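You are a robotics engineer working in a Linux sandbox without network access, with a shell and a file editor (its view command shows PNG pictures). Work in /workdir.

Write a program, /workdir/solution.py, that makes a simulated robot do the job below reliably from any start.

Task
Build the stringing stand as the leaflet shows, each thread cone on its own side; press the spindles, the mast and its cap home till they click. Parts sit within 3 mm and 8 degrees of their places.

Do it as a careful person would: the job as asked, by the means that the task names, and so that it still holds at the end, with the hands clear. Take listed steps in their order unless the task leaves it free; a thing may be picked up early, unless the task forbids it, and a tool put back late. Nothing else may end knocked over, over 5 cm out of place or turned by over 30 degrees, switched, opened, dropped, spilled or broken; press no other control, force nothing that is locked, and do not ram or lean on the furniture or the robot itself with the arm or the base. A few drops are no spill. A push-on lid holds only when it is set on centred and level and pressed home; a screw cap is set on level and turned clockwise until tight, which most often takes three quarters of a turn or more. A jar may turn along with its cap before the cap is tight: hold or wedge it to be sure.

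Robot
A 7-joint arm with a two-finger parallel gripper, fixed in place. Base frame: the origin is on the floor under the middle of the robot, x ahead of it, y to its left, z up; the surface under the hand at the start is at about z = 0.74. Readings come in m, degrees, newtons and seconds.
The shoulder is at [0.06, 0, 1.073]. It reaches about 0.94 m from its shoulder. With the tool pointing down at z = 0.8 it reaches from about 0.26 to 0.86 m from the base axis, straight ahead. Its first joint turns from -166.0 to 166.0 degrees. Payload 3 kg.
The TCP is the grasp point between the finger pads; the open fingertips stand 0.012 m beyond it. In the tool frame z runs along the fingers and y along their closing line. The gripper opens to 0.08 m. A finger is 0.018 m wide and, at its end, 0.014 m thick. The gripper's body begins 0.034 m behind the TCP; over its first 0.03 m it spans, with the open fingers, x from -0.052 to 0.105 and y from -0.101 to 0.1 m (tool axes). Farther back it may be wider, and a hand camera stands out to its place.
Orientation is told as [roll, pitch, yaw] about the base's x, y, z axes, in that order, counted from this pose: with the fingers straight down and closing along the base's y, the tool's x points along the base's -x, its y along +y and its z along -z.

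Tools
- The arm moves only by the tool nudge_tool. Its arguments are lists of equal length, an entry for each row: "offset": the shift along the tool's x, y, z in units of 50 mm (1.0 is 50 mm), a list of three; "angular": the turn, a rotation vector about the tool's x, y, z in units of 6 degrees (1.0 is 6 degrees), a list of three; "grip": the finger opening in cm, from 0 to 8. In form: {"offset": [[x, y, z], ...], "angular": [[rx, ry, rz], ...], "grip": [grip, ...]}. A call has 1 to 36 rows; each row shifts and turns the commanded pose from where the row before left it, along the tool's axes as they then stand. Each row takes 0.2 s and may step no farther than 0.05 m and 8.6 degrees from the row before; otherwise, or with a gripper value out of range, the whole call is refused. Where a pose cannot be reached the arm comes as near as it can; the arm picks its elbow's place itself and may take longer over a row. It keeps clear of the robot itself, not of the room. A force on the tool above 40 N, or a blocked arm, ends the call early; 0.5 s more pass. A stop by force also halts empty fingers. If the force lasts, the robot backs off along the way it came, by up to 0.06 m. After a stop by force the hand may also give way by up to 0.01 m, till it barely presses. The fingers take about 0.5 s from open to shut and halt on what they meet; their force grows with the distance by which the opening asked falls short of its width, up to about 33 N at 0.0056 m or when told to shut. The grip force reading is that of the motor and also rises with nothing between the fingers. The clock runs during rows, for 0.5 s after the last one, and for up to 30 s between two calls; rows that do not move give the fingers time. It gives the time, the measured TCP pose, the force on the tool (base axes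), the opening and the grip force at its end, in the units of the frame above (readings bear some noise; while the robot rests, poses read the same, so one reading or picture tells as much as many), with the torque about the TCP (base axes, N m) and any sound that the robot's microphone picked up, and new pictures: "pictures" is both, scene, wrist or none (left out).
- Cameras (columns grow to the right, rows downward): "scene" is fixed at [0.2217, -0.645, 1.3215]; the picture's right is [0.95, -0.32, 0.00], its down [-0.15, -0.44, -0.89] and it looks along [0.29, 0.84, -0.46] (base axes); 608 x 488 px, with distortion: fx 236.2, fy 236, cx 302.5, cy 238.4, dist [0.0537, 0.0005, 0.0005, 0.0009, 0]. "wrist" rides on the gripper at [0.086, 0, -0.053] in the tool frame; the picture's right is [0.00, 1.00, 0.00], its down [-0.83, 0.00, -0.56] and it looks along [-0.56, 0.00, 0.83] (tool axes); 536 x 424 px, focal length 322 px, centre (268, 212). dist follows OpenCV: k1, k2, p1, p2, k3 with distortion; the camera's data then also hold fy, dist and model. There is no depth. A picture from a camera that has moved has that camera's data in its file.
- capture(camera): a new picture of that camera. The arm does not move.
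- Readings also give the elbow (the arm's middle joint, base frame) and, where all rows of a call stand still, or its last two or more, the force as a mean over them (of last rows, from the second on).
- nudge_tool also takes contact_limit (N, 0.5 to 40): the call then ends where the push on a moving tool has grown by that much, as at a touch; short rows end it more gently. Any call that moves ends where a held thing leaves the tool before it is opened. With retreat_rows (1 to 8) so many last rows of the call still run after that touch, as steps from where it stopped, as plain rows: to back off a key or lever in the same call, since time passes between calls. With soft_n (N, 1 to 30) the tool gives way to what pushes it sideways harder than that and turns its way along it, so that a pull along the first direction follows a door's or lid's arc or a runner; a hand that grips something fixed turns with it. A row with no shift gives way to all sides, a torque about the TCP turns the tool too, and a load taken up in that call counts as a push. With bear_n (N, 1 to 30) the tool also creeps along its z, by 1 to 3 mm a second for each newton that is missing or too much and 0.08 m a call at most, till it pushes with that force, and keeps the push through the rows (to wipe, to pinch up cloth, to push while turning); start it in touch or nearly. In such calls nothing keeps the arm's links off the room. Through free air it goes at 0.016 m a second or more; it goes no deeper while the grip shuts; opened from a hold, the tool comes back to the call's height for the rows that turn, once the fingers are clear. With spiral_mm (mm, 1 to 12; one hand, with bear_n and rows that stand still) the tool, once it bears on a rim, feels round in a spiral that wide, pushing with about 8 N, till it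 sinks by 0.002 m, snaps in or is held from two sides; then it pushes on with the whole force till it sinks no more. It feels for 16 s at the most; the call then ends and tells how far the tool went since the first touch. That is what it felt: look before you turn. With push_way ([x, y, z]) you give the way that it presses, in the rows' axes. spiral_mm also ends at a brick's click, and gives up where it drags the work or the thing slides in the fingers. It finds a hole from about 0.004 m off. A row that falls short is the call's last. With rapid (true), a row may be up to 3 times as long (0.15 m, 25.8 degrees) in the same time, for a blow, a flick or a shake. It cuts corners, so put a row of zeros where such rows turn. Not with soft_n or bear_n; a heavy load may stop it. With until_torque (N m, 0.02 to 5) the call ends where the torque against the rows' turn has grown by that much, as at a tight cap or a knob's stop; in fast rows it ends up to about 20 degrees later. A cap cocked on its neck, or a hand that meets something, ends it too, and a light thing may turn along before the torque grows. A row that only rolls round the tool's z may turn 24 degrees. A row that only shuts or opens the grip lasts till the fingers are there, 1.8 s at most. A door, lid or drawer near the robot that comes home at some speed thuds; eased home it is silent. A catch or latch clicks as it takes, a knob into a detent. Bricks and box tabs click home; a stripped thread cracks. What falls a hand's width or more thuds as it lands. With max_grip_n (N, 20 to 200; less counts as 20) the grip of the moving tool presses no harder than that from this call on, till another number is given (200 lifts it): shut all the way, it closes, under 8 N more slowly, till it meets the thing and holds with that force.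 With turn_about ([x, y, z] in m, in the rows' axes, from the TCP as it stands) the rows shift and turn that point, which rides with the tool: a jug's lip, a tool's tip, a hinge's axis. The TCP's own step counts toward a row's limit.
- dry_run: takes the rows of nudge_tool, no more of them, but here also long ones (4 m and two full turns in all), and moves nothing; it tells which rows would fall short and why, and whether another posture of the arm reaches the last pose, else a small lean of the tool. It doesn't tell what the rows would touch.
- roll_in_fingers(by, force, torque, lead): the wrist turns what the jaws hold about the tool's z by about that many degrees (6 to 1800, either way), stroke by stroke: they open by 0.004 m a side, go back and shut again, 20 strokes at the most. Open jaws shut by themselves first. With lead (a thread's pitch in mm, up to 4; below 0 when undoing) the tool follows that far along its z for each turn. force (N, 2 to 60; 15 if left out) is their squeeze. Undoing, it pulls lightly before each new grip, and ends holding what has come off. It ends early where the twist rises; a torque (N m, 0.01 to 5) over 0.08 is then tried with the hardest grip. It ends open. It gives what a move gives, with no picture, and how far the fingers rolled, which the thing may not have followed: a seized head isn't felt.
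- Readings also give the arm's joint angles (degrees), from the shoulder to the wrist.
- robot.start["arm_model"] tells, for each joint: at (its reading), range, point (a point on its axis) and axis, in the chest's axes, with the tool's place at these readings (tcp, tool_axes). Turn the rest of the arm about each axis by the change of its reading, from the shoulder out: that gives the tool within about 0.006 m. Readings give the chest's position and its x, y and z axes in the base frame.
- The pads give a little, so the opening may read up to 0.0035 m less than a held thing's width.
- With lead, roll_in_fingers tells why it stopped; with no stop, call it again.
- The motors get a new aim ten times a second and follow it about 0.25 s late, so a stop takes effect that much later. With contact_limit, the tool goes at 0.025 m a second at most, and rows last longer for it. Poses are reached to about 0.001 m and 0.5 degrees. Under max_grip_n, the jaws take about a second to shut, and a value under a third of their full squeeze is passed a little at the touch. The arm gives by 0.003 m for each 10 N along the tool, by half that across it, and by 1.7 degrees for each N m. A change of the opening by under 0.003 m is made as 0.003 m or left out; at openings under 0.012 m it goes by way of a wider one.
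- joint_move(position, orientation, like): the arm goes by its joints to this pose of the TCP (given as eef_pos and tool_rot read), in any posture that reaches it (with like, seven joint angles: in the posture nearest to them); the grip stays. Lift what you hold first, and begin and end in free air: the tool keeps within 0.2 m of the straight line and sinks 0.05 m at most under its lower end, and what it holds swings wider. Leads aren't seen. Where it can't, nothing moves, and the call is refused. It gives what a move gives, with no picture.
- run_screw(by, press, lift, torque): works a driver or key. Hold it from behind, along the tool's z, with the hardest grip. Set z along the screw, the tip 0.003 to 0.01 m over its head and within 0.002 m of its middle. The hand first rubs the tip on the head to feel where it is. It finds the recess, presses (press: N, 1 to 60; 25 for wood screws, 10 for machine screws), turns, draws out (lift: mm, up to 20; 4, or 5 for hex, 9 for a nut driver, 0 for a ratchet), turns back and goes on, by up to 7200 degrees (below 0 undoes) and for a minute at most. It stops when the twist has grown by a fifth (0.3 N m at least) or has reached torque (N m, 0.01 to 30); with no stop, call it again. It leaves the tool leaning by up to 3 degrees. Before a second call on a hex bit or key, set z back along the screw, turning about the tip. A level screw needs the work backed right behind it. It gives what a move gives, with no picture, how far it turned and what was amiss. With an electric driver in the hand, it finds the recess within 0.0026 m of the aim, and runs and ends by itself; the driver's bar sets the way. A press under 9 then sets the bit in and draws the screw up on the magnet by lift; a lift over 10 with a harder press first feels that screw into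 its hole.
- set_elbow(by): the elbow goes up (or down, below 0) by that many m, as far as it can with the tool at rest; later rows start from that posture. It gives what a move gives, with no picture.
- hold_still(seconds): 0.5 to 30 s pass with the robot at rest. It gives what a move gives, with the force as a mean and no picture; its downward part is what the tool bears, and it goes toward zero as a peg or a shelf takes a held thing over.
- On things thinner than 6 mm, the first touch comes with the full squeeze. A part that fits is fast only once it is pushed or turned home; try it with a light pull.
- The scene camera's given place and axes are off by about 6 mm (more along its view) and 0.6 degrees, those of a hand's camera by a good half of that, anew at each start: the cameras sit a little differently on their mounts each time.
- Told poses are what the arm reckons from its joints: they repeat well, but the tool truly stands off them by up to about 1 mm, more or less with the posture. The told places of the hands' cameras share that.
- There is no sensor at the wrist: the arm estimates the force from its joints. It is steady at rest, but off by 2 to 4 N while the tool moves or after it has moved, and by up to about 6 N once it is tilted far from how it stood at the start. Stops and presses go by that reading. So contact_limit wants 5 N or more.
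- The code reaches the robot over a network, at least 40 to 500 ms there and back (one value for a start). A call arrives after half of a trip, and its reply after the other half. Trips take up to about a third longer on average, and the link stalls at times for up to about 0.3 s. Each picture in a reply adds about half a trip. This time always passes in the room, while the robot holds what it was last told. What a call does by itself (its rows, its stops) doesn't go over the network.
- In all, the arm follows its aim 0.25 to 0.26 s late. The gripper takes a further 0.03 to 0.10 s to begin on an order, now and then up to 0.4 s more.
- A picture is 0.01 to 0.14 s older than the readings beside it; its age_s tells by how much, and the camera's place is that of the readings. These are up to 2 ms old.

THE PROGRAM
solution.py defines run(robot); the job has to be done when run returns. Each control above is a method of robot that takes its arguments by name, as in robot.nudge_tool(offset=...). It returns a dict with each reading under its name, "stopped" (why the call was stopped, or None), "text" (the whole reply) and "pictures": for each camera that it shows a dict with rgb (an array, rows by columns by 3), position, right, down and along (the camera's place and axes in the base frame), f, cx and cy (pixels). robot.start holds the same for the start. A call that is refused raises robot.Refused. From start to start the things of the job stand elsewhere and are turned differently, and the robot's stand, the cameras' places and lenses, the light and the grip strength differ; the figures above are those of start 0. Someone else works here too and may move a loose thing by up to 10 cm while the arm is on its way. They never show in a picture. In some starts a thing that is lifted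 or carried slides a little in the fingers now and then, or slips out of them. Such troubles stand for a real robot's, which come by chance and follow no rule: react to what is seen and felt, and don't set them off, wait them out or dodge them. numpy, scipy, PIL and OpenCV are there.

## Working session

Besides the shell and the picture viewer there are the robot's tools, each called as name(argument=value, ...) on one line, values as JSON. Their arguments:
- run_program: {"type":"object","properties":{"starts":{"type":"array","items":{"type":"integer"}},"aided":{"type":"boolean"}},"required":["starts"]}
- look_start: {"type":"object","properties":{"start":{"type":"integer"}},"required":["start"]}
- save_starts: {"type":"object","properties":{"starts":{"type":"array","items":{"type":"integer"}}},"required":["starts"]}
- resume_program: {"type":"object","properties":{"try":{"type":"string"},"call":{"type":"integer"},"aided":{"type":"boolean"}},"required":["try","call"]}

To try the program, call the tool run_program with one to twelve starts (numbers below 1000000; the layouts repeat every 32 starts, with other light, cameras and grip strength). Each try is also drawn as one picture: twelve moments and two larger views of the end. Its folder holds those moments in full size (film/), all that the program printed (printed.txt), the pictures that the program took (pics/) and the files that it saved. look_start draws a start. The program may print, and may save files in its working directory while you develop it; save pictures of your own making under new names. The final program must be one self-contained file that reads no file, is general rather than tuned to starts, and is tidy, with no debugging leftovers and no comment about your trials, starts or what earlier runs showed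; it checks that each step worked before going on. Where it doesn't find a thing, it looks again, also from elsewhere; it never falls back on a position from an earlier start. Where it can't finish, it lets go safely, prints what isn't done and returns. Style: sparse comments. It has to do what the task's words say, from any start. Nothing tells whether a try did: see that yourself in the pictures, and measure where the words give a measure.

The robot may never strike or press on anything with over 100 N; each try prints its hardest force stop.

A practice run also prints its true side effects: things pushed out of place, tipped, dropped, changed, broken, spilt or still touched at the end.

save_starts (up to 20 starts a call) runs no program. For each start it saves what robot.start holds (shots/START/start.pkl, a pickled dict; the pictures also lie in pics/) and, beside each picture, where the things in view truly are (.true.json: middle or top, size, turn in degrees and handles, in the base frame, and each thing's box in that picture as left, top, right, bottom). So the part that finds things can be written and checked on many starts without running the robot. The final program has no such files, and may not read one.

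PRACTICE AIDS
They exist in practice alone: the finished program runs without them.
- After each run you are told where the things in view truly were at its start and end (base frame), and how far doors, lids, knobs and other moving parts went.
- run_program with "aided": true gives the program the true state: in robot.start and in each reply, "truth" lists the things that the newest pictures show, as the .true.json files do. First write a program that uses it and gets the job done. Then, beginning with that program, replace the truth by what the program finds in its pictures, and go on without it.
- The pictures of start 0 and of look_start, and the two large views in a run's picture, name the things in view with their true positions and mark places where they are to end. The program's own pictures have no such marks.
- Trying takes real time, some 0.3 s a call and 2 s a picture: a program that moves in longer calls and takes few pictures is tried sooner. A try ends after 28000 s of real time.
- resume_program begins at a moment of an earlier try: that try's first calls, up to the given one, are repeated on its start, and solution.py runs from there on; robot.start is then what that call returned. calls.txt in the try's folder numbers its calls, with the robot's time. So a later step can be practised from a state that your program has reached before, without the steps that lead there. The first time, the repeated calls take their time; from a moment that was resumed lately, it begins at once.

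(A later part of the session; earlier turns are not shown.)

```bash
cd /workdir; wc -l src/*; cat src/00_head.py src/10_shapes.py src/20_fit.py
```

```text
  137 src/00_head.py
   72 src/10_shapes.py
  171 src/20_fit.py
  109 src/30_find.py
  243 src/40_arm.py
  122 src/50_bench.py
  109 src/60_plan.py
  963 total
"""Builds the stringing stand: spindles, seats, cones, mast, guide arm, cap and bead cup."""
from collections import namedtuple
from functools import cached_property

import cv2
import numpy as np
from scipy.spatial import ConvexHull
from scipy.spatial.transform import Rotation

TABLE = 0.74
SHOULDER = np.array([0.06, 0.0, 1.073])
UP = np.array([0.0, 0.0, 1.0])


class Trouble(Exception):
    """A step went wrong and has to be taken up again."""


# ---------------------------------------------------------------- geometry

def frame(p=(0, 0, 0), R=None):
    T = np.eye(4)
    T[:3, 3] = p
    if R is not None:
        T[:3, :3] = R
    return T


def turn(axis, degrees):
    return Rotation.from_rotvec(np.radians(degrees) * np.eye(3)["xyz".index(axis)]).as_matrix()


def standing(x, y, yaw=0.0, z=TABLE):
    return frame((x, y, z), turn("z", yaw))


def apply(T, points):
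    return np.asarray(points) @ T[:3, :3].T + T[:3, 3]


def inverse(T):
    return frame(-T[:3, :3].T @ T[:3, 3], T[:3, :3].T)


def yaw_of(T):
    return np.degrees(np.arctan2(T[1, 0], T[0, 0]))


def tilt_of(T):
    return np.degrees(np.arccos(np.clip(T[2, 2], -1, 1)))


def wrap(degrees, period=360.0):
    return (degrees + period / 2) % period - period / 2


def bearing(p):
    return np.degrees(np.arctan2(p[..., 1], p[..., 0] - SHOULDER[0]))


def radius(p):
    return np.hypot(p[..., 0] - SHOULDER[0], p[..., 1])


def polar(r, degrees, z):
    a = np.radians(degrees)
    return np.stack(np.broadcast_arrays(SHOULDER[0] + r * np.cos(a), r * np.sin(a), z), -1)


def apart(a, b):
    return float(np.hypot(a[0] - b[0], a[1] - b[1]))


def circle(r, z, x=0.0, y=0.0, n=32):
    a = np.arange(n) * 2 * np.pi / n
    return np.stack([x + r * np.cos(a), y + r * np.sin(a), np.full(n, z)], 1)


def rectangle(x0, x1, y0, y1, z):
    return np.array([[x0, y0, z], [x1, y0, z], [x1, y1, z], [x0, y1, z]], float)


def lattice(xs, ys, zs):
    return np.stack(np.meshgrid(xs, ys, zs, indexing="ij"), -1).reshape(-1, 3).astype(float)


class Solid:
    """A convex piece of a thing."""

    def __init__(self, points):
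        self.points = points
        self.planes = np.unique(ConvexHull(points).equations.round(7), axis=0)
        self.middle = (points.min(0) + points.max(0)) / 2
        self.half = points.max(0) - self.middle

    def distance(self, points):
        """About how far the points are from this wedge, box or turned piece."""
        if len(self.points) < 8:
            return (points @ self.planes[:, :3].T + self.planes[:, 3]).max(1)
        d = np.abs(points - self.middle)
        if len(self.points) > 8:
            d[:, 0], d[:, 1] = np.hypot(d[:, 0], d[:, 1]), -1
        d -= self.half
        return np.linalg.norm(np.maximum(d, 0), axis=1) + np.minimum(d.max(1), 0)

    def hides(self, eye, points):
        """Which lines of sight from eye to the points pass through this piece."""
        normals, offsets = self.planes[:, :3], self.planes[:, 3] + 0.0003
        start = normals @ eye + offsets
        rate = (points - eye) @ normals.T
        cross = -start / np.where(np.abs(rate) < 1e-12, 1e-12, rate)
        enter = np.where(rate <= -1e-12, cross, 0).max(1)
        leave = np.where(rate > -1e-12, cross, 1).min(1)
        return enter < leave


def box(x0, x1, y0, y1, z0, z1):
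    return Solid(np.vstack([rectangle(x0, x1, y0, y1, z0), rectangle(x0, x1, y0, y1, z1)]))


def post(half, z0, z1):
    return box(-half, half, -half, half, z0, z1)


def lathe(*profile):
    return Solid(np.vstack([circle(r, z) for r, z in profile]))


class Shape:
    """Convex pieces, closed lines that show on faces looking up, and points that show its colour."""

    def __init__(self, solids, marks=(), core=None):
        self.solids, self.marks, self.core = solids, marks, core
        self.points = np.vstack([s.points for s in solids])
        self.low, self.high = self.points.min(0), self.points.max(0)
        self.middle = (self.low + self.high) / 2
        self.size = np.linalg.norm(self.points - self.middle, axis=1).max()


# ---------------------------------------------------------------- the things, each with its foot at the origin

DECK, SOCKET_X, SOCKET_Y, RING_Y = 0.026, 0.07, 0.02, -0.035


def on_leaflet(points):
    """From across and up the leaning page to the leaflet's frame."""
    return points @ turn("x", 63.5).T


SHAPES = {
    "leaflet": Shape([Solid(np.array([[x, y, z] for x in (-0.21, 0.21)
                                      for y, z in ((0.001, 0.002), (0.132, 0.265), (0.193, 0.002))]))],
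                     [on_leaflet(rectangle(0.041, 0.162, 0.0155, 0.084, 0.0005))],
                     on_leaflet(lattice([-0.19, -0.16, -0.04, -0.015, 0.015, 0.03, 0.175, 0.195], [0.02, 0.07], 0))),
    "base": Shape([box(-0.115, 0.115, -0.065, 0, 0, 0.006), box(-0.115, 0.115, 0, 0.065, 0, DECK),
                   box(-0.115, -0.036, -0.02, 0.001, 0, DECK), box(0.036, 0.115, -0.02, 0.001, 0, DECK)],
                  [circle(0.0046, DECK, side * SOCKET_X, SOCKET_Y, 16) for side in (-1, 1)]
                  + [rectangle(-0.005, 0.005, SOCKET_Y - 0.005, SOCKET_Y + 0.005, DECK),
                     circle(0.0274, 0.0147, 0, RING_Y), circle(0.0234, 0.0147, 0, RING_Y)],
                  lattice([-0.1, -0.045, 0.045, 0.1], [-0.05, 0, 0.05], 0.005)),
    "block": Shape([box(-0.085, 0.085, -0.035, 0.035, 0, 0.028)], [rectangle(-0.085, 0.085, -0.035, 0.035, 0.028)],
                   lattice([-0.072, -0.028, 0.028, 0.072], [-0.022, 0, 0.022], 0.024)),
    "spindle": Shape([lathe((0.003, 0), (0.0042, 0.002), (0.0042, 0.015)),
                      lathe((0.0065, 0.015), (0.0065, 0.093), (0.0031, 0.1012))], [circle(0.0031, 0.1012, n=12)],
                     lattice(0, 0, np.linspace(0.025, 0.09, 6))),
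    "mast": Shape([post(0.0046, 0, 0.017), post(0.0074, 0.017, 0.178), post(0.0048, 0.178, 0.188),
                   lathe((0.0033, 0.188), (0.0033, 0.197), (0.0027, 0.199))],
                  core=lattice(0, 0, np.linspace(0.025, 0.17, 8))),
    "seat": Shape([lathe((0.028, 0), (0.028, 0.0096)), lathe((0.018, 0.0096), (0.0104, 0.022))],
                  [circle(0.028, 0.0096), circle(0.0074, 0.022, n=16)], circle(0.02, 0.008, n=10)),
    "arm": Shape([box(-0.085, 0.085, -0.0109, 0.0109, 0, 0.0118)],
                 [rectangle(-0.0052, 0.0052, -0.0052, 0.0052, 0.0118)]
                 + [circle(r, 0.0123, side * SOCKET_X, n=16) for side in (-1, 1) for r in (0.0064, 0.0025)],
                 lattice([-0.055, -0.035, -0.015, 0.015, 0.035, 0.055], [-0.003, 0.003], 0.01)),
    "cap": Shape([lathe((0.012, 0), (0.012, 0.0157), (0.0093, 0.0187))], [circle(0.0093, 0.0187)],
                 circle(0.005, 0.01, n=6)),
    "cup": Shape([lathe((0.0215, 0), (0.023, 0.012)), lathe((0.025, 0.012), (0.0262, 0.026))],
                 [circle(0.0262, 0.026), circle(0.023, 0.026)], circle(0.017, 0.016, n=10)),
}
SHAPES["lime"] = SHAPES["violet"] = Shape(
    [lathe((0.031, 0), (0.031, 0.002), (0.0215, 0.0135)), lathe((0.0225, 0.0145), (0.0228, 0.0985), (0.0146, 0.1095)),
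     lathe((0.0142, 0.1095), (0.0134, 0.117))], [circle(0.0134, 0.117)],
    np.vstack([circle(0.0195, z, n=6) for z in (0.04, 0.07, 0.095)]))

# Log colour against the table's (red less green, blue less green, brightness) and how far it may stray.
PAINT = {
    "leaflet": ((-0.09, 0.2, 0.15), (0.1, 0.1, 0.6)),
    "base": ((-0.52, 0.3, -0.45), (0.2, 0.2, 0.7)),
    "lime": ((-0.62, -1.4, -1.0), (0.3, 0.5, 0.9)),
    "violet": ((0.5, 1.35, -0.9), (0.3, 0.45, 0.9)),
    "arm": ((0.68, 0.62, -0.05), (0.28, 0.25, 0.7)),
    "block": ((0.17, -0.17, -0.2), (0.09, 0.14, 0.6)),
    "seat": ((-0.13, 0.27, -1.1), (0.13, 0.14, 0.5)),
    "cap": ((-0.13, 0.26, -0.95), (0.13, 0.14, 0.5)),
    "cup": ((-0.08, 0.16, 0.15), (0.09, 0.1, 0.5)),
    "spindle": ((-0.06, 0.13, 0.05), (0.12, 0.14, 0.6)),
    "mast": ((-0.05, 0.1, -0.2), (0.2, 0.25, 0.8)),
}
PERIOD = {"leaflet": 360, "base": 360, "block": 180, "arm": 180, "mast": 90}


def finger(side):
    pad = [(-0.001, 0.013), (0.015, 0.013), (-0.001, -0.012), (0.018, -0.012)]
    stem = [(0.002, -0.008), (0.019, -0.008), (0.004, -0.04), (0.03, -0.04)]
    return Shape([Solid(np.array([[x, side * y, z] for x in (-half, half) for y, z in piece]))
                  for half, piece in ((0.0105, pad), (0.012, stem))])


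FINGERS = {side: finger(side) for side in (-1, 1)}


# ---------------------------------------------------------------- pictures and edge fitting

class View:
    """A picture of the hand's camera, with the hand as it stood."""

    def __init__(self, picture, tool, opening, mount):
        self.rgb = np.asarray(picture["rgb"], np.float32)
        self.height, self.width = self.rgb.shape[:2]
        axes = np.stack([picture["right"], picture["down"], picture["along"]], 1)
        self.told = frame(picture["position"], Rotation.from_matrix(axes).as_matrix())
        self.f = picture["f"]
        self.centre = np.array([picture["cx"], picture["cy"]]) - 0.5
        self.tool, self.opening = tool, opening
        self.remount(mount)
        soft = cv2.GaussianBlur(self.rgb, (0, 0), 1.0)
        self.level = np.log(soft + 8)
        self.gx = cv2.Sobel(np.log(soft + 25), cv2.CV_32F, 1, 0, scale=0.125)
        self.gy = cv2.Sobel(np.log(soft + 25), cv2.CV_32F, 0, 1, scale=0.125)

    @cached_property
    def edges(self):
        """For eight directions of the normal, how clearly an edge shows near each pixel."""
        normals = circle(1, 0, n=16)[:8, :2].astype(np.float32)
        return np.stack([cv2.GaussianBlur(cv2.dilate(clearness(self.gx, self.gy, *n), np.ones((3, 3), np.uint8)), (0, 0), 1)
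                         for n in normals])

    @cached_property
    def free(self):
        """The pixels that show neither the border nor a finger."""
        mask = np.pad(np.ones((self.height - 4, self.width - 4), np.uint8), 2)
        for shape, T in self.fingers():
            for solid in shape.solids:
                cv2.fillConvexPoly(mask, cv2.convexHull(self.project(apply(T, solid.points)).astype(np.int32)), 0)
        return mask > 0

    def remount(self, mount):
        self.pose = self.told @ frame(mount[:3], Rotation.from_rotvec(mount[3:]).as_matrix())
        self.eye = self.pose[:3, 3]

    def local(self, points):
        return (points - self.eye) @ self.pose[:3, :3]

    def project(self, points):
        q = self.local(points)
        return self.centre + self.f * q[..., :2] / np.maximum(q[..., 2:], 0.01)

    def on_plane(self, pixels, z):
        flat = (np.asarray(pixels, float) - self.centre) / self.f
        rays = np.concatenate([flat, np.ones_like(flat[..., :1])], -1) @ self.pose[:3, :3].T
        return self.eye + rays * (z - self.eye[2]) / np.minimum(rays[..., 2:], -0.05)

    def inside(self, pixels, border=4):
        return ((pixels > border) & (pixels < np.array([self.width, self.height]) - 1 - border)).all(-1)

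    def fingers(self):
        return [(FINGERS[side], self.tool @ frame((0, side * self.opening / 2, 0))) for side in (-1, 1)]

    def sees(self, points, blockers):
        seen = self.inside(self.project(points)) & (self.local(points)[:, 2] > 0.02)
        for shape, T in list(blockers) + self.fingers():
            if not seen.any():
                break
            back = inverse(T)
            eye, local = apply(back, self.eye), apply(back, points)
            rays = local - eye
            along = np.clip(rays @ (shape.middle - eye) / (rays ** 2).sum(1), 0, 1)
            near = seen & (np.linalg.norm(eye + along[:, None] * rays - shape.middle, axis=1) < shape.size)
            if near.any():
                seen[near] = ~np.any([s.hides(eye, local[near]) for s in shape.solids], 0)
        return seen


def sample(image, pixels):
    grid = np.asarray(pixels, np.float32).reshape(len(pixels), -1, 2)
    out = cv2.remap(image, grid, None, cv2.INTER_LINEAR, borderMode=cv2.BORDER_REPLICATE)
    return out.reshape(pixels.shape[:-1] + image.shape[2:])


def spaced(loop, pixels, step):
    """Points along a closed line, evenly spaced in the picture, and the line's normals there."""
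    sides = np.roll(pixels, -1, 0) - pixels
    lengths = np.linalg.norm(sides, axis=1) + 1e-9
    ends = np.cumsum(lengths)
    count = int(np.clip(ends[-1] / step, 6, 400 / step))
    at = (np.arange(count) + 0.5) * ends[-1] / count
    i = np.searchsorted(ends, at)
    part = 1 - (ends[i] - at) / lengths[i]
    points = loop[i] + part[:, None] * (np.roll(loop, -1, 0)[i] - loop[i])
    return points, np.stack([sides[i, 1], -sides[i, 0]], 1) / lengths[i, None]


def outline(view, shape, T, blockers=(), step=2.5):
    """Points on the visible edges, in the thing's frame, and the edges' normals in the picture."""
    loops = []
    for solid in shape.solids:
        hull = cv2.convexHull(view.project(apply(T, solid.points)).astype(np.float32), returnPoints=False)
        loops.append(solid.points[hull[:, 0]])
    eye = apply(inverse(T), view.eye)
    loops += [mark for mark in shape.marks if eye[2] > mark[0, 2] + 0.01]
    lines = [spaced(loop, view.project(apply(T, loop)), step) for loop in loops]
    points, normals = (np.vstack(part) for part in zip(*lines))
    seen = view.sees(apply(T, points), [(shape, T), *blockers])
    # A line that runs inside a flat face of another piece is no edge.
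    for solid in shape.solids:
        depth = points @ solid.planes[:, :3].T + solid.planes[:, 3]
        if len(solid.points) == 8 and not shape.marks:
            seen &= (np.sort(depth, 1)[:, -2] > -0.001) | (depth.max(1) > 0.0003)
    return points[seen], normals[seen]


def clearness(gx, gy, nx, ny):
    """How clearly these gradients show an edge with this normal, from 0 to 1."""
    across = np.linalg.norm(gx * nx + gy * ny, axis=-1)
    along = np.linalg.norm(gx * ny - gy * nx, axis=-1)
    clear = np.maximum(across - 1.5 * along, 0)
    return clear / (clear + 0.04)


def find_edges(view, pixels, normals, width):
    """The nearest clear edge along each normal: its offset in pixels and its weight."""
    steps = np.arange(-width - 2, width + 2.01, 0.5)
    tangents = normals[:, ::-1] * [1, -1]
    line = pixels[:, None] + steps[None, :, None] * normals[:, None]
    profile = sum(sample(view.rgb, line + k * tangents[:, None]) for k in (-1, 0, 1)) / 3
    slope = cv2.filter2D(profile, -1, np.array([[-1, -2, -1.5, 0, 1.5, 2, 1]], np.float32) / 8.5)
    slope = np.linalg.norm(slope, axis=2)
    peaks = (slope >= np.roll(slope, 1, 1)) & (slope >= np.roll(slope, -1, 1)) & (np.abs(steps) <= width)
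    i = (peaks * np.sqrt(slope) * np.exp(-0.7 * (steps / width) ** 2)).argmax(1)
    rows = np.arange(len(i))
    before, peak, after = slope[rows, i - 1], slope[rows, i], slope[rows, (i + 1) % len(steps)]
    offsets = steps[i] + 0.25 * (before - after) / np.minimum(before - 2 * peak + after, -1e-6)
    spots = pixels + offsets[:, None] * normals
    weights = clearness(sample(view.gx, spots), sample(view.gy, spots), normals[:, :1], normals[:, 1:]) * peaks[rows, i]
    return np.where(weights > 0, offsets, 0), weights


def fit_edges(scene, spread, widths=(4, 2.5, 1.5, 1.5), start=None):
    """Finds the parameters v for which scene(v), a list of (view, shape, pose, blockers), meets the
    edges in the pictures. spread is the prior's width for each parameter. Also gives the support."""
    spread = np.asarray(spread, float)
    v = np.zeros(len(spread)) if start is None else np.array(start, float)
    support = 0.0
    for width in widths:
        found = []
        for view, shape, T, blockers in scene(v):
            points, normals = outline(view, shape, T, blockers)
            if len(points) == 0:
                found.append((points, normals, normals, np.zeros(0)))
                continue
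            pixels = view.project(apply(T, points))
            offsets, weights = find_edges(view, pixels, normals, width)
            found.append((points, normals, pixels + offsets[:, None] * normals, weights))
        weights = np.concatenate([f[3] for f in found])
        if len(weights) < 10:
            return v, 0.0

        def misses(u):
            return np.concatenate([((view.project(apply(T, f[0])) - f[2]) * f[1]).sum(1)
                                   for (view, _, T, _), f in zip(scene(u), found)])

        miss = misses(v)
        J = np.stack([(misses(v + d) - miss) / 0.01 for d in np.diag(spread) * 0.01], 1)
        change = np.zeros(len(v))
        for _ in range(5):
            w = weights / (1 + ((miss + J @ change) / (0.3 * width)) ** 2)
            change = np.linalg.solve(J.T @ (J * w[:, None]) + np.eye(len(v)), -J.T @ (w * miss) - v / spread)
        v = v + change * spread
        support = float(np.mean(weights * np.exp(-(miss + J @ change) ** 2)))
    return v, support
```

```bash
cd /workdir; cat src/30_find.py src/40_arm.py
```

```text
# ---------------------------------------------------------------- finding things

def table_colour(views):
    pixels = lattice(np.arange(10, 530, 8), np.arange(10, 310, 8), 0)[:, :2]
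    levels = [sample(view.level, pixels)[np.abs(radius(view.on_plane(pixels, TABLE)) - 0.55) < 0.2] for view in views]
    return np.median(np.vstack(levels), 0)


def likeness(view, kind, table):
    """For each pixel, how well it matches the colour of this kind of thing, from 0 to 1."""
    level = view.level - table
    mean, width = np.array(PAINT[kind], np.float32)
    colour = np.stack([level[..., 0] - level[..., 1], level[..., 2] - level[..., 1], level.mean(2)], -1)
    return np.exp(-0.5 * (((colour - mean) / width) ** 2).sum(2)).astype(np.float32)


def surround(view, shape, T):
    """Points on the table that show just outside a thing's silhouette."""
    pixels = np.clip(view.project(apply(T, shape.points)), -600, 1100)
    grown = (pixels[:, None] + circle(7, 0, n=8)[:, :2]).reshape(-1, 2)
    hull = cv2.convexHull(grown.astype(np.float32))[:, 0]
    return view.on_plane(spaced(hull, hull, 10)[0], TABLE)


def look_up(view, images, points, shifts, layer=0):
    """The images' mean over the points that are in sight, for each shift of them, and their share."""
    pixels = view.project(points + shifts[:, None]).round().astype(int)
    columns, rows = np.clip(pixels[..., 0], 0, view.width - 1), np.clip(pixels[..., 1], 0, view.height - 1)
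    seen = view.free[rows, columns]
    return (images[layer, rows, columns] * seen).sum(1) / np.maximum(seen.sum(1), 1), seen.mean(1)


def colour_match(view, paint, shape, T, shifts):
    inner, share = look_up(view, paint[None], apply(T, shape.core), shifts)
    match = inner * (share > 0.45)
    likely = match > 0.35
    if likely.any():
        match[likely] -= 0.7 * look_up(view, paint[None], surround(view, shape, T), shifts[likely])[0]
    return match * likely


def refine(view, kind, T, blockers, riders=(), slack=0.004):
    """Shifts and turns a thing on the table till it meets the edges. Gives its merit and its pose."""
    shape = SHAPES[kind]
    middle = apply(T, shape.middle)
    members = [(shape, T), *riders]

    def change(v):
        return frame(middle) @ standing(*v, 0) @ frame(-middle)

    def scene(v):
        moved = [(s, change(v) @ U) for s, U in members]
        return [(view, s, U, [*blockers, *moved]) for s, U in moved]

    width = np.clip(slack * view.f / np.linalg.norm(middle - view.eye), 3, 10)
    turning = 4 if kind in PERIOD or T[2, 2] ** 2 < 0.9 else 0.01
    v, support = fit_edges(scene, [0.006, 0.006, turning], np.geomspace(width, 1.5, 4))
    return support, change(v) @ T


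def search(view, kind, table, blockers, rest=np.eye(4), centre=None, reach=0.15, keep=4):
    """Where the picture shows this kind of thing resting on the table: (merit, pose), the best first."""
    shape, paint = SHAPES[kind], likeness(view, kind, table)
    pixel = (view.eye[2] - TABLE) / view.f
    step = (5 if shape.size > 0.1 else 3.5) * pixel
    if centre is None:
        centre, reach = view.on_plane(view.centre, TABLE), 0.5
    ticks = np.arange(-reach, reach, step)
    spots = lattice(centre[0] + ticks, centre[1] + ticks, 0)
    core = apply(rest, shape.core)
    height = TABLE + core[:, 2].mean()
    blur = max(np.ptp(core[:, :2], axis=0).min() / 2, 0.004) / pixel
    near = cv2.GaussianBlur(cv2.dilate(paint, np.ones((5, 5), np.uint8)), (0, 0), 0.7 * blur)
    spots = spots[(np.abs(radius(spots) - 0.6) < 0.38) & (look_up(view, near[None], UP[None] * height, spots)[0] > 0.3)]
    spots = spots[view.sees(spots + UP * height, blockers)]
    period = 360 if rest[2, 2] ** 2 < 0.9 else PERIOD.get(kind, 1)
    yaws = np.arange(0, period, min(np.degrees(1.3 * step / shape.size), 20))
    cells = np.floor(spots[:, :2] / (0.2 if shape.size > 0.08 else 0.1)) @ [1, 100]
    found = []
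    for cell in np.unique(cells):
        here = spots[cells == cell]
        middle = here.mean(0)
        for yaw in yaws:
            if kind == "leaflet" and abs(wrap(yaw + 90 - bearing(middle))) > 45:
                continue
            T = standing(*middle[:2], yaw) @ rest
            colour = colour_match(view, paint, shape, T, here - middle)
            shifts, colour = (here - middle)[colour > 0.25], colour[colour > 0.25]
            if len(shifts) == 0:
                continue
            points, normals = outline(view, shape, T, step=max(3, 0.15 * shape.size / step))
            if len(points) < 10:
                continue
            layers = np.round(np.arctan2(normals[:, 1], normals[:, 0]) * 8 / np.pi).astype(int) % 8
            edges, share = look_up(view, view.edges, apply(T, points), shifts, layers)
            merit = edges ** 2 * colour * share
            found += [(merit[i], frame(shifts[i]) @ T) for i in np.argsort(-merit)[:6]]
    found.sort(key=lambda f: -f[0])
    tried, results = [], []
    for _, T in found:
        if len(tried) == keep:
            break
        if all(apart(T[:3, 3], U[:3, 3]) > 3 * step or np.abs(T[:3, :3] - U[:3, :3]).max() > 0.3 for U in tried):
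            tried.append(T)
            support, T = refine(view, kind, T, blockers, slack=step)
            results.append((support * colour_match(view, paint, shape, T, np.zeros((1, 3)))[0], T))
    return sorted(results, key=lambda f: -f[0])


# ---------------------------------------------------------------- reach and clearance

HAND_DOWN = np.diag([-1.0, 1.0, -1.0])
CAMERA = np.array([0.086, 0.0, -0.053])
CAMERA_ALONG = np.array([-0.562, 0.0, 0.827])


def orientation(yaw, pitch, roll=0.0):
    """The tool's axes. With pitch above zero the hand leans away from its camera."""
    angles = np.stack(np.broadcast_arrays(roll, pitch, yaw), -1)
    matrices = Rotation.from_euler("xyz", angles.reshape(-1, 3), degrees=True).as_matrix()
    return matrices.reshape(angles.shape[:-1] + (3, 3)) @ HAND_DOWN


def unit(v):
    return v / (np.linalg.norm(v, axis=-1, keepdims=True) + 1e-12)


def posture(poses):
    """For poses (x, y, z, yaw, pitch): how easily the arm reaches them (out of reach below 0, at ease
    from 1), and balls (x, y, z, radius) that cover its wrist and forearm."""
    def heading(degrees, slope):
        return polar(np.cos(slope), degrees, np.sin(slope)) - SHOULDER * [1, 1, 0]

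    upper, fore = 0.3266, 0.3928
    p, R = poses[:, :3], orientation(poses[:, 3], poses[:, 4])
    z = R[:, :, 2]
    corner = p - 0.207 * z
    left = heading(bearing(p) + 90, 0.0)
    ahead = np.cross(z, left)
    in_plane = np.abs((z * left).sum(1)) < 0.02
    out = unit(ahead)
    for _ in range(8):
        wrist = corner - 0.088 * out
        span = np.linalg.norm(wrist - SHOULDER, axis=1)
        bend = np.arccos(np.clip((span ** 2 + fore ** 2 - upper ** 2) / (2 * span * fore), -1, 1))
        slope = np.arctan2(wrist[:, 2] - SHOULDER[2], radius(wrist)) - bend - np.radians(12.1)
        # The elbow yields a little, so the wrist swings as if the forearm were flatter.
        flatter = heading(bearing(wrist), slope + np.radians(8))
        out = unit(np.where(in_plane[:, None], ahead, flatter - (flatter * z).sum(1, keepdims=True) * z))
    forearm, side = heading(bearing(wrist), slope), np.cross(out, z)
    flex = np.degrees(np.arctan2((flatter * out).sum(1), (flatter * z).sum(1)))
    swing = np.degrees(np.arccos(np.clip((out * unit(ahead)).sum(1), -1, 1)))
    nominal = poses[:, 3] - bearing(p)
    twist = nominal + wrap(np.degrees(np.arctan2(-(R[:, :, 0] * side).sum(1), -(R[:, :, 0] * out).sum(1))) - nominal)
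    ease = np.min([(0.7165 - span) / 0.03, (span - 0.21) / 0.07, (flex + 16) / 50, (90 - swing) / 40,
                   (twist + 110) / 25, (202 - twist) / 20], 0)
    centres = np.stack([corner, wrist, wrist + 0.06 * side, wrist - 0.06 * side, wrist - 0.1 * forearm, wrist - 0.2 * forearm], 1)
    radii = np.broadcast_to([0.052, 0.055, 0.055, 0.055, 0.06, 0.06], centres.shape[:2])
    return ease, np.concatenate([centres, radii[..., None]], 2)


def hand_balls(opening):
    balls = [(x, y, -0.044, 0.010) for x in (-0.011, 0.011) for y in np.linspace(-0.093, 0.093, 15)]
    balls += [(0, y, -0.066, 0.027) for y in np.linspace(-0.077, 0.077, 9)]
    balls += [(0, y, -0.096, 0.032) for y in np.linspace(-0.072, 0.072, 7)]
    balls += [(0, 0, z, 0.046) for z in (-0.115, -0.14, -0.17)] + [(0, -0.06, -0.13, 0.032)]
    balls += [(-0.042, y, z, 0.012) for y in (-0.014, 0, 0.014) for z in (-0.052, -0.068, -0.084)]
    balls += [(0.089, y, -0.06, 0.02) for y in (-0.008, 0.008)] + [(0.04, 0, -0.09, 0.013), (0.06, 0, -0.078, 0.013)]
    for side in (-1, 1):
        y = opening / 2
        balls += [(x, side * (y + 0.0075), z, 0.0065) for x in (-0.003, 0.003) for z in (0.0055, -0.004)]
        balls += [(0, side * (y + 0.014), z, 0.012) for z in (-0.015, -0.028)]
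    return np.array(balls, float)


def thing_balls(shape, T):
    """Balls that cover a thing at pose T."""
    balls = []
    for solid in shape.solids:
        half = np.sort(solid.half)
        axis = np.eye(3)[solid.half.argmax()]
        reach = max(half[2] - half[1], 0)
        for s in np.linspace(-reach, reach, int(2 * reach / half[1]) + 1):
            balls.append([*apply(T, solid.middle + s * axis), 1.15 * half[1]])
    return np.array(balls)


def clearance(poses, balls, obstacles, links=None):
    """For each pose, the gap from the balls (tool frame) to each obstacle, and each ball's height."""
    centres = np.einsum("nij,bj->nbi", orientation(poses[:, 3], poses[:, 4]), balls[:, :3]) + poses[:, None, :3]
    radii = np.broadcast_to(balls[:, 3], centres.shape[:2])
    heights = centres[..., 2] - radii - TABLE
    if links is not None:
        centres, radii = np.concatenate([centres, links[..., :3]], 1), np.concatenate([radii, links[..., 3]], 1)
    gaps = np.full((len(poses), len(obstacles) + 1), 0.06)
    for i, (shape, T) in enumerate(obstacles):
        near = ((centres - apply(T, shape.middle)) ** 2).sum(-1) < (radii + shape.size + 0.06) ** 2
        if near.any():
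            local = apply(inverse(T), centres[near])
            gap = np.full(radii.shape, 0.06)
            gap[near] = np.min([s.distance(local) for s in shape.solids], 0) - radii[near]
            gaps[:, i] = gap.min(1)
    return gaps, heights


def between(a, b, step=0.04, turn_step=7.0):
    """Poses from a (left out) to b, on an arc round the robot."""
    count = int(np.ceil(max(np.linalg.norm(b[:3] - a[:3]) / step * 1.1, np.abs(b[3:] - a[3:]).sum() / turn_step, 1)))
    s = np.arange(1, count + 1)[:, None] / count
    poses = a + s * (b - a)
    s = s[:, 0]
    poses[:, :3] = polar(radius(a) + s * (radius(b) - radius(a)), bearing(a) + s * (bearing(b) - bearing(a)), poses[:, 2])
    return poses


def raised(pose, by):
    return pose + np.array([0, 0, by, 0, 0])


def strain(poses, rise, opening, obstacles):
    """What it costs to come straight down to each pose from that far above it; inf where it can't be done."""
    balls = hand_balls(opening)
    levels = np.linspace(0, rise, int(rise / 0.02) + 2)
    stack = np.vstack([raised(poses, level) for level in levels])
    ease, links = posture(stack)
    gaps, heights = clearance(stack, balls, obstacles, links)
    gaps[:, -1] = heights[:, balls[:, 2] < -0.03].min(1)
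    ease, gaps = ease.reshape(len(levels), -1).min(0), gaps.reshape(len(levels), len(poses), -1).min(0)
    cost = 6 * np.exp(-ease.clip(0) / 0.3) + 12 * np.exp(-gaps.clip(0) / 0.006).sum(1)
    return np.where((ease > 0) & (gaps.min(1) > 0.0015), cost, np.inf)


def plan_route(start, goal, balls, obstacles, least_height):
    """Waypoints up, across and down; the way across is drawn in or out where the reach asks for it."""
    def at(pose, r, z):
        return np.array([*polar(r, bearing(pose), z), *pose[3:]])

    def fault(points, ease_wanted, gap_wanted):
        poses = np.vstack([between(a, b, 0.02) for a, b in zip(points, points[1:])])
        ease, links = posture(poses)
        return max(ease_wanted - ease.min(), 0) * 0.05 + max(gap_wanted - clearance(poses, balls, obstacles, links)[0].min(), 0)

    def exits(pose, z):
        """Ways from a pose to that height, with their faults."""
        own, z = radius(pose), max(z, pose[2])
        ease = min(posture(pose[None])[0][0] - 0.05, 0.5)
        gap = min(clearance(pose[None], balls, obstacles)[0].min() - 0.002, 0.025)
        ways = []
        for r in [own] + [r for r in (0.8, 0.72, 0.64, 0.56, 0.48) if abs(r - own) > 0.03]:
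            tries = [[at(pose, own, level), at(pose, r, z)] for level in (z, (z + pose[2]) / 2, pose[2])]
            ways.append(min(((fault([pose, *way], ease, gap) + 0.0005 * i, abs(r - own), way) for i, way in enumerate(tries)),
                            key=lambda way: way[0]))
        return ways

    ends = np.array([start, goal])
    lowest = max(ends[:, 2].min(), (ends[:, 2] + least_height - clearance(ends, balls, [])[1].min(1)).max())
    ease = min(posture(ends)[0].min() - 0.05, 0.5)
    gap = min(clearance(ends, balls, obstacles)[0].min() - 0.002, 0.025)
    best = (0.02, None)
    for z in lowest + np.arange(0, 0.3, 0.04):
        downs = exits(goal, z)
        pairs = [(up[0] + down[0], up[1] + down[1], up[2], down[2]) for up in exits(start, z) for down in downs]
        for wrong, _, up, down in sorted(pairs, key=lambda pair: 100 * pair[0] + pair[1]):
            if wrong < best[0]:
                wrong += fault([up[1], down[1]], ease, gap)
            if wrong < best[0]:
                best = (wrong, [*up, *down[::-1], goal])
            if wrong < 0.0025:
                return best[1]
    if best[1] is None:
        raise Trouble("no clear way for the arm")
    return best[1]


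# ---------------------------------------------------------------- the arm

class Arm:
    def __init__(self, robot):
        self.robot = robot
        self.state = robot.start
        self.grip = 0.08
        self.sounds = ""

    @property
    def position(self):
        return np.array(self.state["eef_pos"], float)

    @property
    def tool(self):
        roll, pitch, yaw = self.state["tool_rot"]
        return frame(self.position, orientation(yaw, pitch, roll))

    @property
    def pose(self):
        _, pitch, yaw = self.state["tool_rot"]
        joints = self.state["joint angles"]
        rough = bearing(self.position) - joints[6] - joints[4] * np.cos(np.radians(joints[5]))
        return np.array([*self.position, rough + wrap(yaw - rough), pitch])

    @property
    def opening(self):
        return self.state["gripper_width"]

    @property
    def force(self):
        return np.array(self.state["ft_force"], float)

    def take(self, reply):
        self.state = reply
        self.sounds += " ".join(line for line in reply["text"].splitlines() if line.startswith("heard"))
        return reply["stopped"] is None and "out of reach" not in reply["text"]

    def follow(self, poses, **options):
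        """Runs through the poses, from where the tool is measured to be. False if it stopped early."""
        for first in range(0, len(poses), 36):
            chunk = poses[first:first + 36]
            places = np.vstack([self.position, chunk[:, :3]])
            axes = np.concatenate([self.tool[None, :3, :3], orientation(chunk[:, 3], chunk[:, 4])])
            shifts = np.einsum("nji,nj->ni", axes[:-1], np.diff(places, axis=0))
            turns = Rotation.from_matrix(axes[:-1].transpose(0, 2, 1) @ axes[1:]).as_rotvec(degrees=True)
            shifts *= np.minimum(1, 0.0495 / (np.linalg.norm(shifts, axis=1, keepdims=True) + 1e-12))
            turns *= np.minimum(1, 8.5 / (np.linalg.norm(turns, axis=1, keepdims=True) + 1e-12))
            if not self.take(self.robot.nudge_tool(offset=(shifts / 0.05).tolist(), angular=(turns / 6).tolist(),
                                                   grip=[self.grip * 100] * len(chunk), **options)):
                return False
        return True

    def move(self, *waypoints, step=0.04, **options):
        points = [self.pose, *waypoints]
        legs = [between(a, b, step) for a, b in zip(points, points[1:]) if np.abs(a - b).max() > 1e-6]
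        return self.follow(np.vstack(legs), **options) if legs else True

    def shift(self, by, rows=1, **options):
        """Shifts the commanded pose, whatever load the tool is under."""
        rows = max(rows, int(np.linalg.norm(by) / 0.04) + 1)
        row = (self.tool[:3, :3].T @ by / rows / 0.05).tolist()
        return self.take(self.robot.nudge_tool(offset=[row] * rows, angular=[[0.0] * 3] * rows,
                                               grip=[self.grip * 100] * rows, **options))

    def settle(self, pose, within=0.0004, tries=4):
        for _ in range(tries):
            if np.linalg.norm(self.position - pose[:3]) < within and np.abs(self.pose[3:] - pose[3:]).max() < 0.8:
                return True
            if not self.move(pose, step=0.01):
                return False
        return np.linalg.norm(self.position - pose[:3]) < 0.003

        self.grip = float(np.clip(opening, 0, 0.08))
        self.shift(np.zeros(3), rows=2)
```

```bash
cd /workdir; cat src/50_bench.py src/60_plan.py
```

```text
# ---------------------------------------------------------------- what stands where

WANTED = {"leaflet": 1, "base": 1, "lime": 1, "violet": 1, "arm": 1, "seat": 2, "block": 1, "cap": 1, "cup": 1}
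IN_BLOCK = [("spindle", frame((-0.055, 0, 0.013))), ("spindle", frame((0, 0, 0.013))), ("mast", frame((0.055, 0, 0.011)))]


class Thing:
    """Its place is told in its carrier's frame, or in the robot's if it lies loose."""

    def __init__(self, kind, place, carrier=None):
        self.kind, self.shape, self.place, self.carrier = kind, SHAPES[kind], place, carrier

    @property
    def pose(self):
        return self.place if self.carrier is None else self.carrier.frame @ self.place

    frame = pose

    @property
    def middle(self):
        return apply(self.pose, self.shape.middle)


class Bench:
    def __init__(self, arm):
        self.arm = arm
        self.things = []
        self.mount = np.zeros(6)
        self.table = None

    def of(self, kind):
        return [thing for thing in self.things if thing.kind == kind]

    def on(self, carrier):
        return [thing for thing in self.things if thing.carrier is carrier]

    def others(self, *but):
        return [(thing.shape, thing.pose) for thing in self.things if thing not in but]

    def missing(self):
        return [kind for kind, count in WANTED.items() if len(self.of(kind)) < count]

    def look(self):
        picture = self.arm.robot.capture(camera="wrist")["pictures"]["wrist"]
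        return View(picture, self.arm.tool, self.arm.opening, self.mount)

    def judge(self, view, kind, T, blockers, riders=()):
        """The share of a thing that this picture should show, its merit there, and its pose."""
        shape = SHAPES[kind]
        seen = view.sees(apply(T, shape.core), [*blockers, *riders])
        if seen.mean() < 0.3:
            return 0.0, 0.0, T
        support, T = refine(view, kind, T, blockers, riders if kind == "block" else ())
        colour = sample(likeness(view, kind, self.table), view.project(apply(T, shape.core[seen]))).mean()
        return seen.mean(), support * colour, T

    def locate(self, views, kind, blockers, **where):
        """The pose that these pictures agree on best, or None."""
        found = [f for view in views for f in search(view, kind, self.table, blockers, **where)]
        found = [(merit, T) for merit, T in sorted(found, key=lambda f: -f[0]) if merit > 0.08 and not any(
            min(s.distance(apply(inverse(U) @ T, SHAPES[kind].core)).min() for s in shape.solids) < 0.003
            for shape, U in blockers)]
        best = (LEAST_MERIT, None)
        for merit, T in found[:6]:
            shares, merits, poses = zip(*[self.judge(view, kind, T, blockers) for view in views])
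            weights = np.square(shares)
            agreed = np.sqrt(merit * np.dot(weights, merits) / (weights.sum() + 0.2))
            if agreed > best[0]:
                best = (agreed, poses[np.argmax(weights * merits)])
        return best

    def take_stock(self, views):
        for kind in self.missing():
            while kind in self.missing():
                merit, T = self.locate(views, kind, self.others())
                if T is None:
                    break
                self.things.append(Thing(kind, T))
                self.things[-1].merit = merit
                if kind == "block":
                    self.fill_block(views, self.things[-1])

    def fill_block(self, views, block):
        """Turns the block so that its outer spindle is where the pictures show it."""
        def spindle_shows(T):
            total = 0.0
            for view in views:
                spindle = refine(view, "block", T, [])[1] @ IN_BLOCK[0][1]
                total += fit_edges(lambda v: [(view, SHAPES["spindle"], spindle @ frame((*v, 0)), [])], [0.001] * 2, (2, 1.5))[1]
            return total

        block.place = max((block.place, block.place @ frame(R=turn("z", 180))), key=spindle_shows)
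        self.things += [Thing(kind, place, block) for kind, place in IN_BLOCK]

    def calibrate(self, views, base):
        """Finds how the camera truly sits on the hand, from views of the base from several sides."""
        def scene(v):
            for view in views:
                view.remount(v[3:])
            return [(view, SHAPES["base"], base @ standing(*v[:3], 0), []) for view in views]

        v, support = fit_edges(scene, [0.01, 0.01, 2] + [0.004] * 3 + [0.008] * 3, (12, 9, 6, 4, 2.5, 1.5, 1.5))
        self.mount = v[3:]
        return support

    def lime_side(self, views):
        """On which side of the base the leaflet's view from above has the lime cone."""
        leaflet = self.of("leaflet")[0]
        page = lattice(np.arange(0.045, 0.16, 0.002), np.arange(0.045, 0.078, 0.002), 0)
        points = apply(leaflet.pose, on_leaflet(page))
        vote = 0.0
        for view in views:
            seen = view.sees(points, self.others(leaflet))
            if seen.any():
                lead = likeness(view, "lime", self.table) - likeness(view, "violet", self.table)
                vote += sample(lead, view.project(points[seen])) @ np.sign(page[seen, 0] - 0.1015)
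        return vote


LEAST_MERIT = 0.15


# ---------------------------------------------------------------- choosing grips

# The width between the pads, the height of the grip, and how far the fingertips keep above the foot.
Grip = namedtuple("Grip", "width height toe")
GRIPS = {"spindle": Grip(0.013, 0.079, 0), "mast": Grip(0.0148, 0.17, 0), "seat": Grip(0.056, 0, 0.002),
         "lime": Grip(0.045, 0.091, 0), "violet": Grip(0.045, 0.091, 0), "arm": Grip(0.0218, 0, 0.002),
         "cap": Grip(0.024, 0, 0.004), "cup": Grip(0.051, 0, 0.0115), "base": Grip(0.065, 0, 0.017)}
PITCHES = np.arange(-35, 51, 5.0)
HOVER = 0.03

# A part's place on the base, how far above it the part enters, where it is let go, and whether it clicks.
Step = namedtuple("Step", "name kind place entry drop clicks")


def leaflet_steps(lime_side):
    def at(side, z):
        return frame((side * SOCKET_X, SOCKET_Y, z))

    sides = (("lime", lime_side), ("violet", -lime_side))
    return ([Step(f"spindle for the {cone} cone", "spindle", at(side, 0.011), 0.015, 0, True) for cone, side in sides]
            + [Step(f"seat for the {cone} cone", "seat", at(side, DECK), 0.086, 0.043, False) for cone, side in sides]
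            + [Step(f"{cone} cone", cone, at(side, 0.036), 0.076, 0, False) for cone, side in sides]
            + [Step("mast", "mast", at(0, 0.009), 0.017, 0, True),
               Step("guide arm", "arm", at(0, 0.187), 0.021, 0, False),
               Step("mast cap", "cap", at(0, 0.199), 0.009, 0, True),
               Step("bead cup", "cup", frame((0, RING_Y, 0.006)), 0.009, 0, False)])


def tool_at(pose):
    return frame(pose[:3], orientation(pose[3], pose[4]))


def yaws_near(point, yaw, period):
    """The yaws within the wrist's range that suit a thing of this period, or any round thing."""
    if period is None:
        yaw, period = bearing(point), 6
    yaws = yaw + period * np.arange(-720 // period, 720 // period)
    return yaws[np.abs(yaws - bearing(point) - 45) < 175]


def wide_for(kind):
    return min(GRIPS[kind].width + 0.022, 0.08)


def rise_over(kind):
    """How far the hand rises from its grip till the fingertips are well over the part."""
    return SHAPES[kind].high[2] - GRIPS[kind].height + 0.035


def grasps(thing, pitch, spot):
    """The poses with this pitch in which the hand can close on a thing at this spot of its footprint."""
    grip, T = GRIPS[thing.kind], thing.pose
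    angle = np.radians(pitch)
    point = apply(T, (*spot, max(grip.height, grip.toe + 0.012 * np.cos(angle) + 0.0095 * abs(np.sin(angle)))))
    period = min(PERIOD[thing.kind], 180) if thing.kind in PERIOD else None
    return np.array([[*point, yaw, pitch] for yaw in yaws_near(point, yaw_of(T), period)])


def placing(held, target, yaw):
    """The pose with this yaw that brings a part, held thus in the tool's frame, upright to the target."""
    pitch = np.degrees(np.arctan2(held[0, 2], -held[2, 2]))
    return np.array([*(target[:3, 3] - orientation(yaw, pitch) @ held[:3, 3]), yaw, pitch])


def aligned_yaw(held, target):
    return yaw_of(target) - yaw_of(tool_at(placing(held, target, 0)) @ held)


def best_placing(kind, held, target, rise, obstacles):
    yaws = yaws_near(target[:3, 3], aligned_yaw(held, target), PERIOD.get(kind))
    if len(yaws) == 0:
        return np.inf, None
    poses = np.array([placing(held, target, yaw) for yaw in yaws])
    return cheapest(poses, strain(poses, rise, GRIPS[kind].width + 0.01, obstacles))


def cheapest(poses, costs):
    costs = costs + ((poses[:, 3] - bearing(poses) - 20) / 150) ** 2 + ((poses[:, 4] - 15) / 25) ** 2
    return costs.min(), poses[costs.argmin()]


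def best_grasps(thing, obstacles, anywhere=False):
    """For each pitch at which a thing can be taken: the cost and the pose."""
    body = hand_balls(0.08)
    body = body[body[:, 2] < -0.03]
    spots = [(0, 0.0325 * (thing.kind == "base"))]
    if anywhere and thing.kind == "arm":
        spots += [(x, 0) for x in (-0.075, -0.05, -0.025, 0.025, 0.05, 0.075)]
    options = []
    for pitch in PITCHES:
        for spot in spots:
            poses = grasps(thing, pitch, spot)
            costs = strain(poses, rise_over(thing.kind), wide_for(thing.kind), obstacles) + 40 * abs(spot[0])
            costs[clearance(poses, body, [(thing.shape, thing.pose)])[0].min(1) < 0.001] = np.inf
            options.append(cheapest(poses, costs))
    return sorted((option for option in options if option[0] < np.inf), key=lambda option: option[0])


def best_transfer(thing, options, target, rise, obstacles):
    """Of these grasps the one from which a thing is best brought to the target: the cost and both poses."""
    best = (np.inf, None, None)
    for cost, grasp in options:
        if cost < best[0]:
            more, place = best_placing(thing.kind, inverse(tool_at(grasp)) @ thing.pose, target, rise, obstacles)
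            if cost + more < best[0]:
                best = (cost + more, grasp, place)
    return best
```

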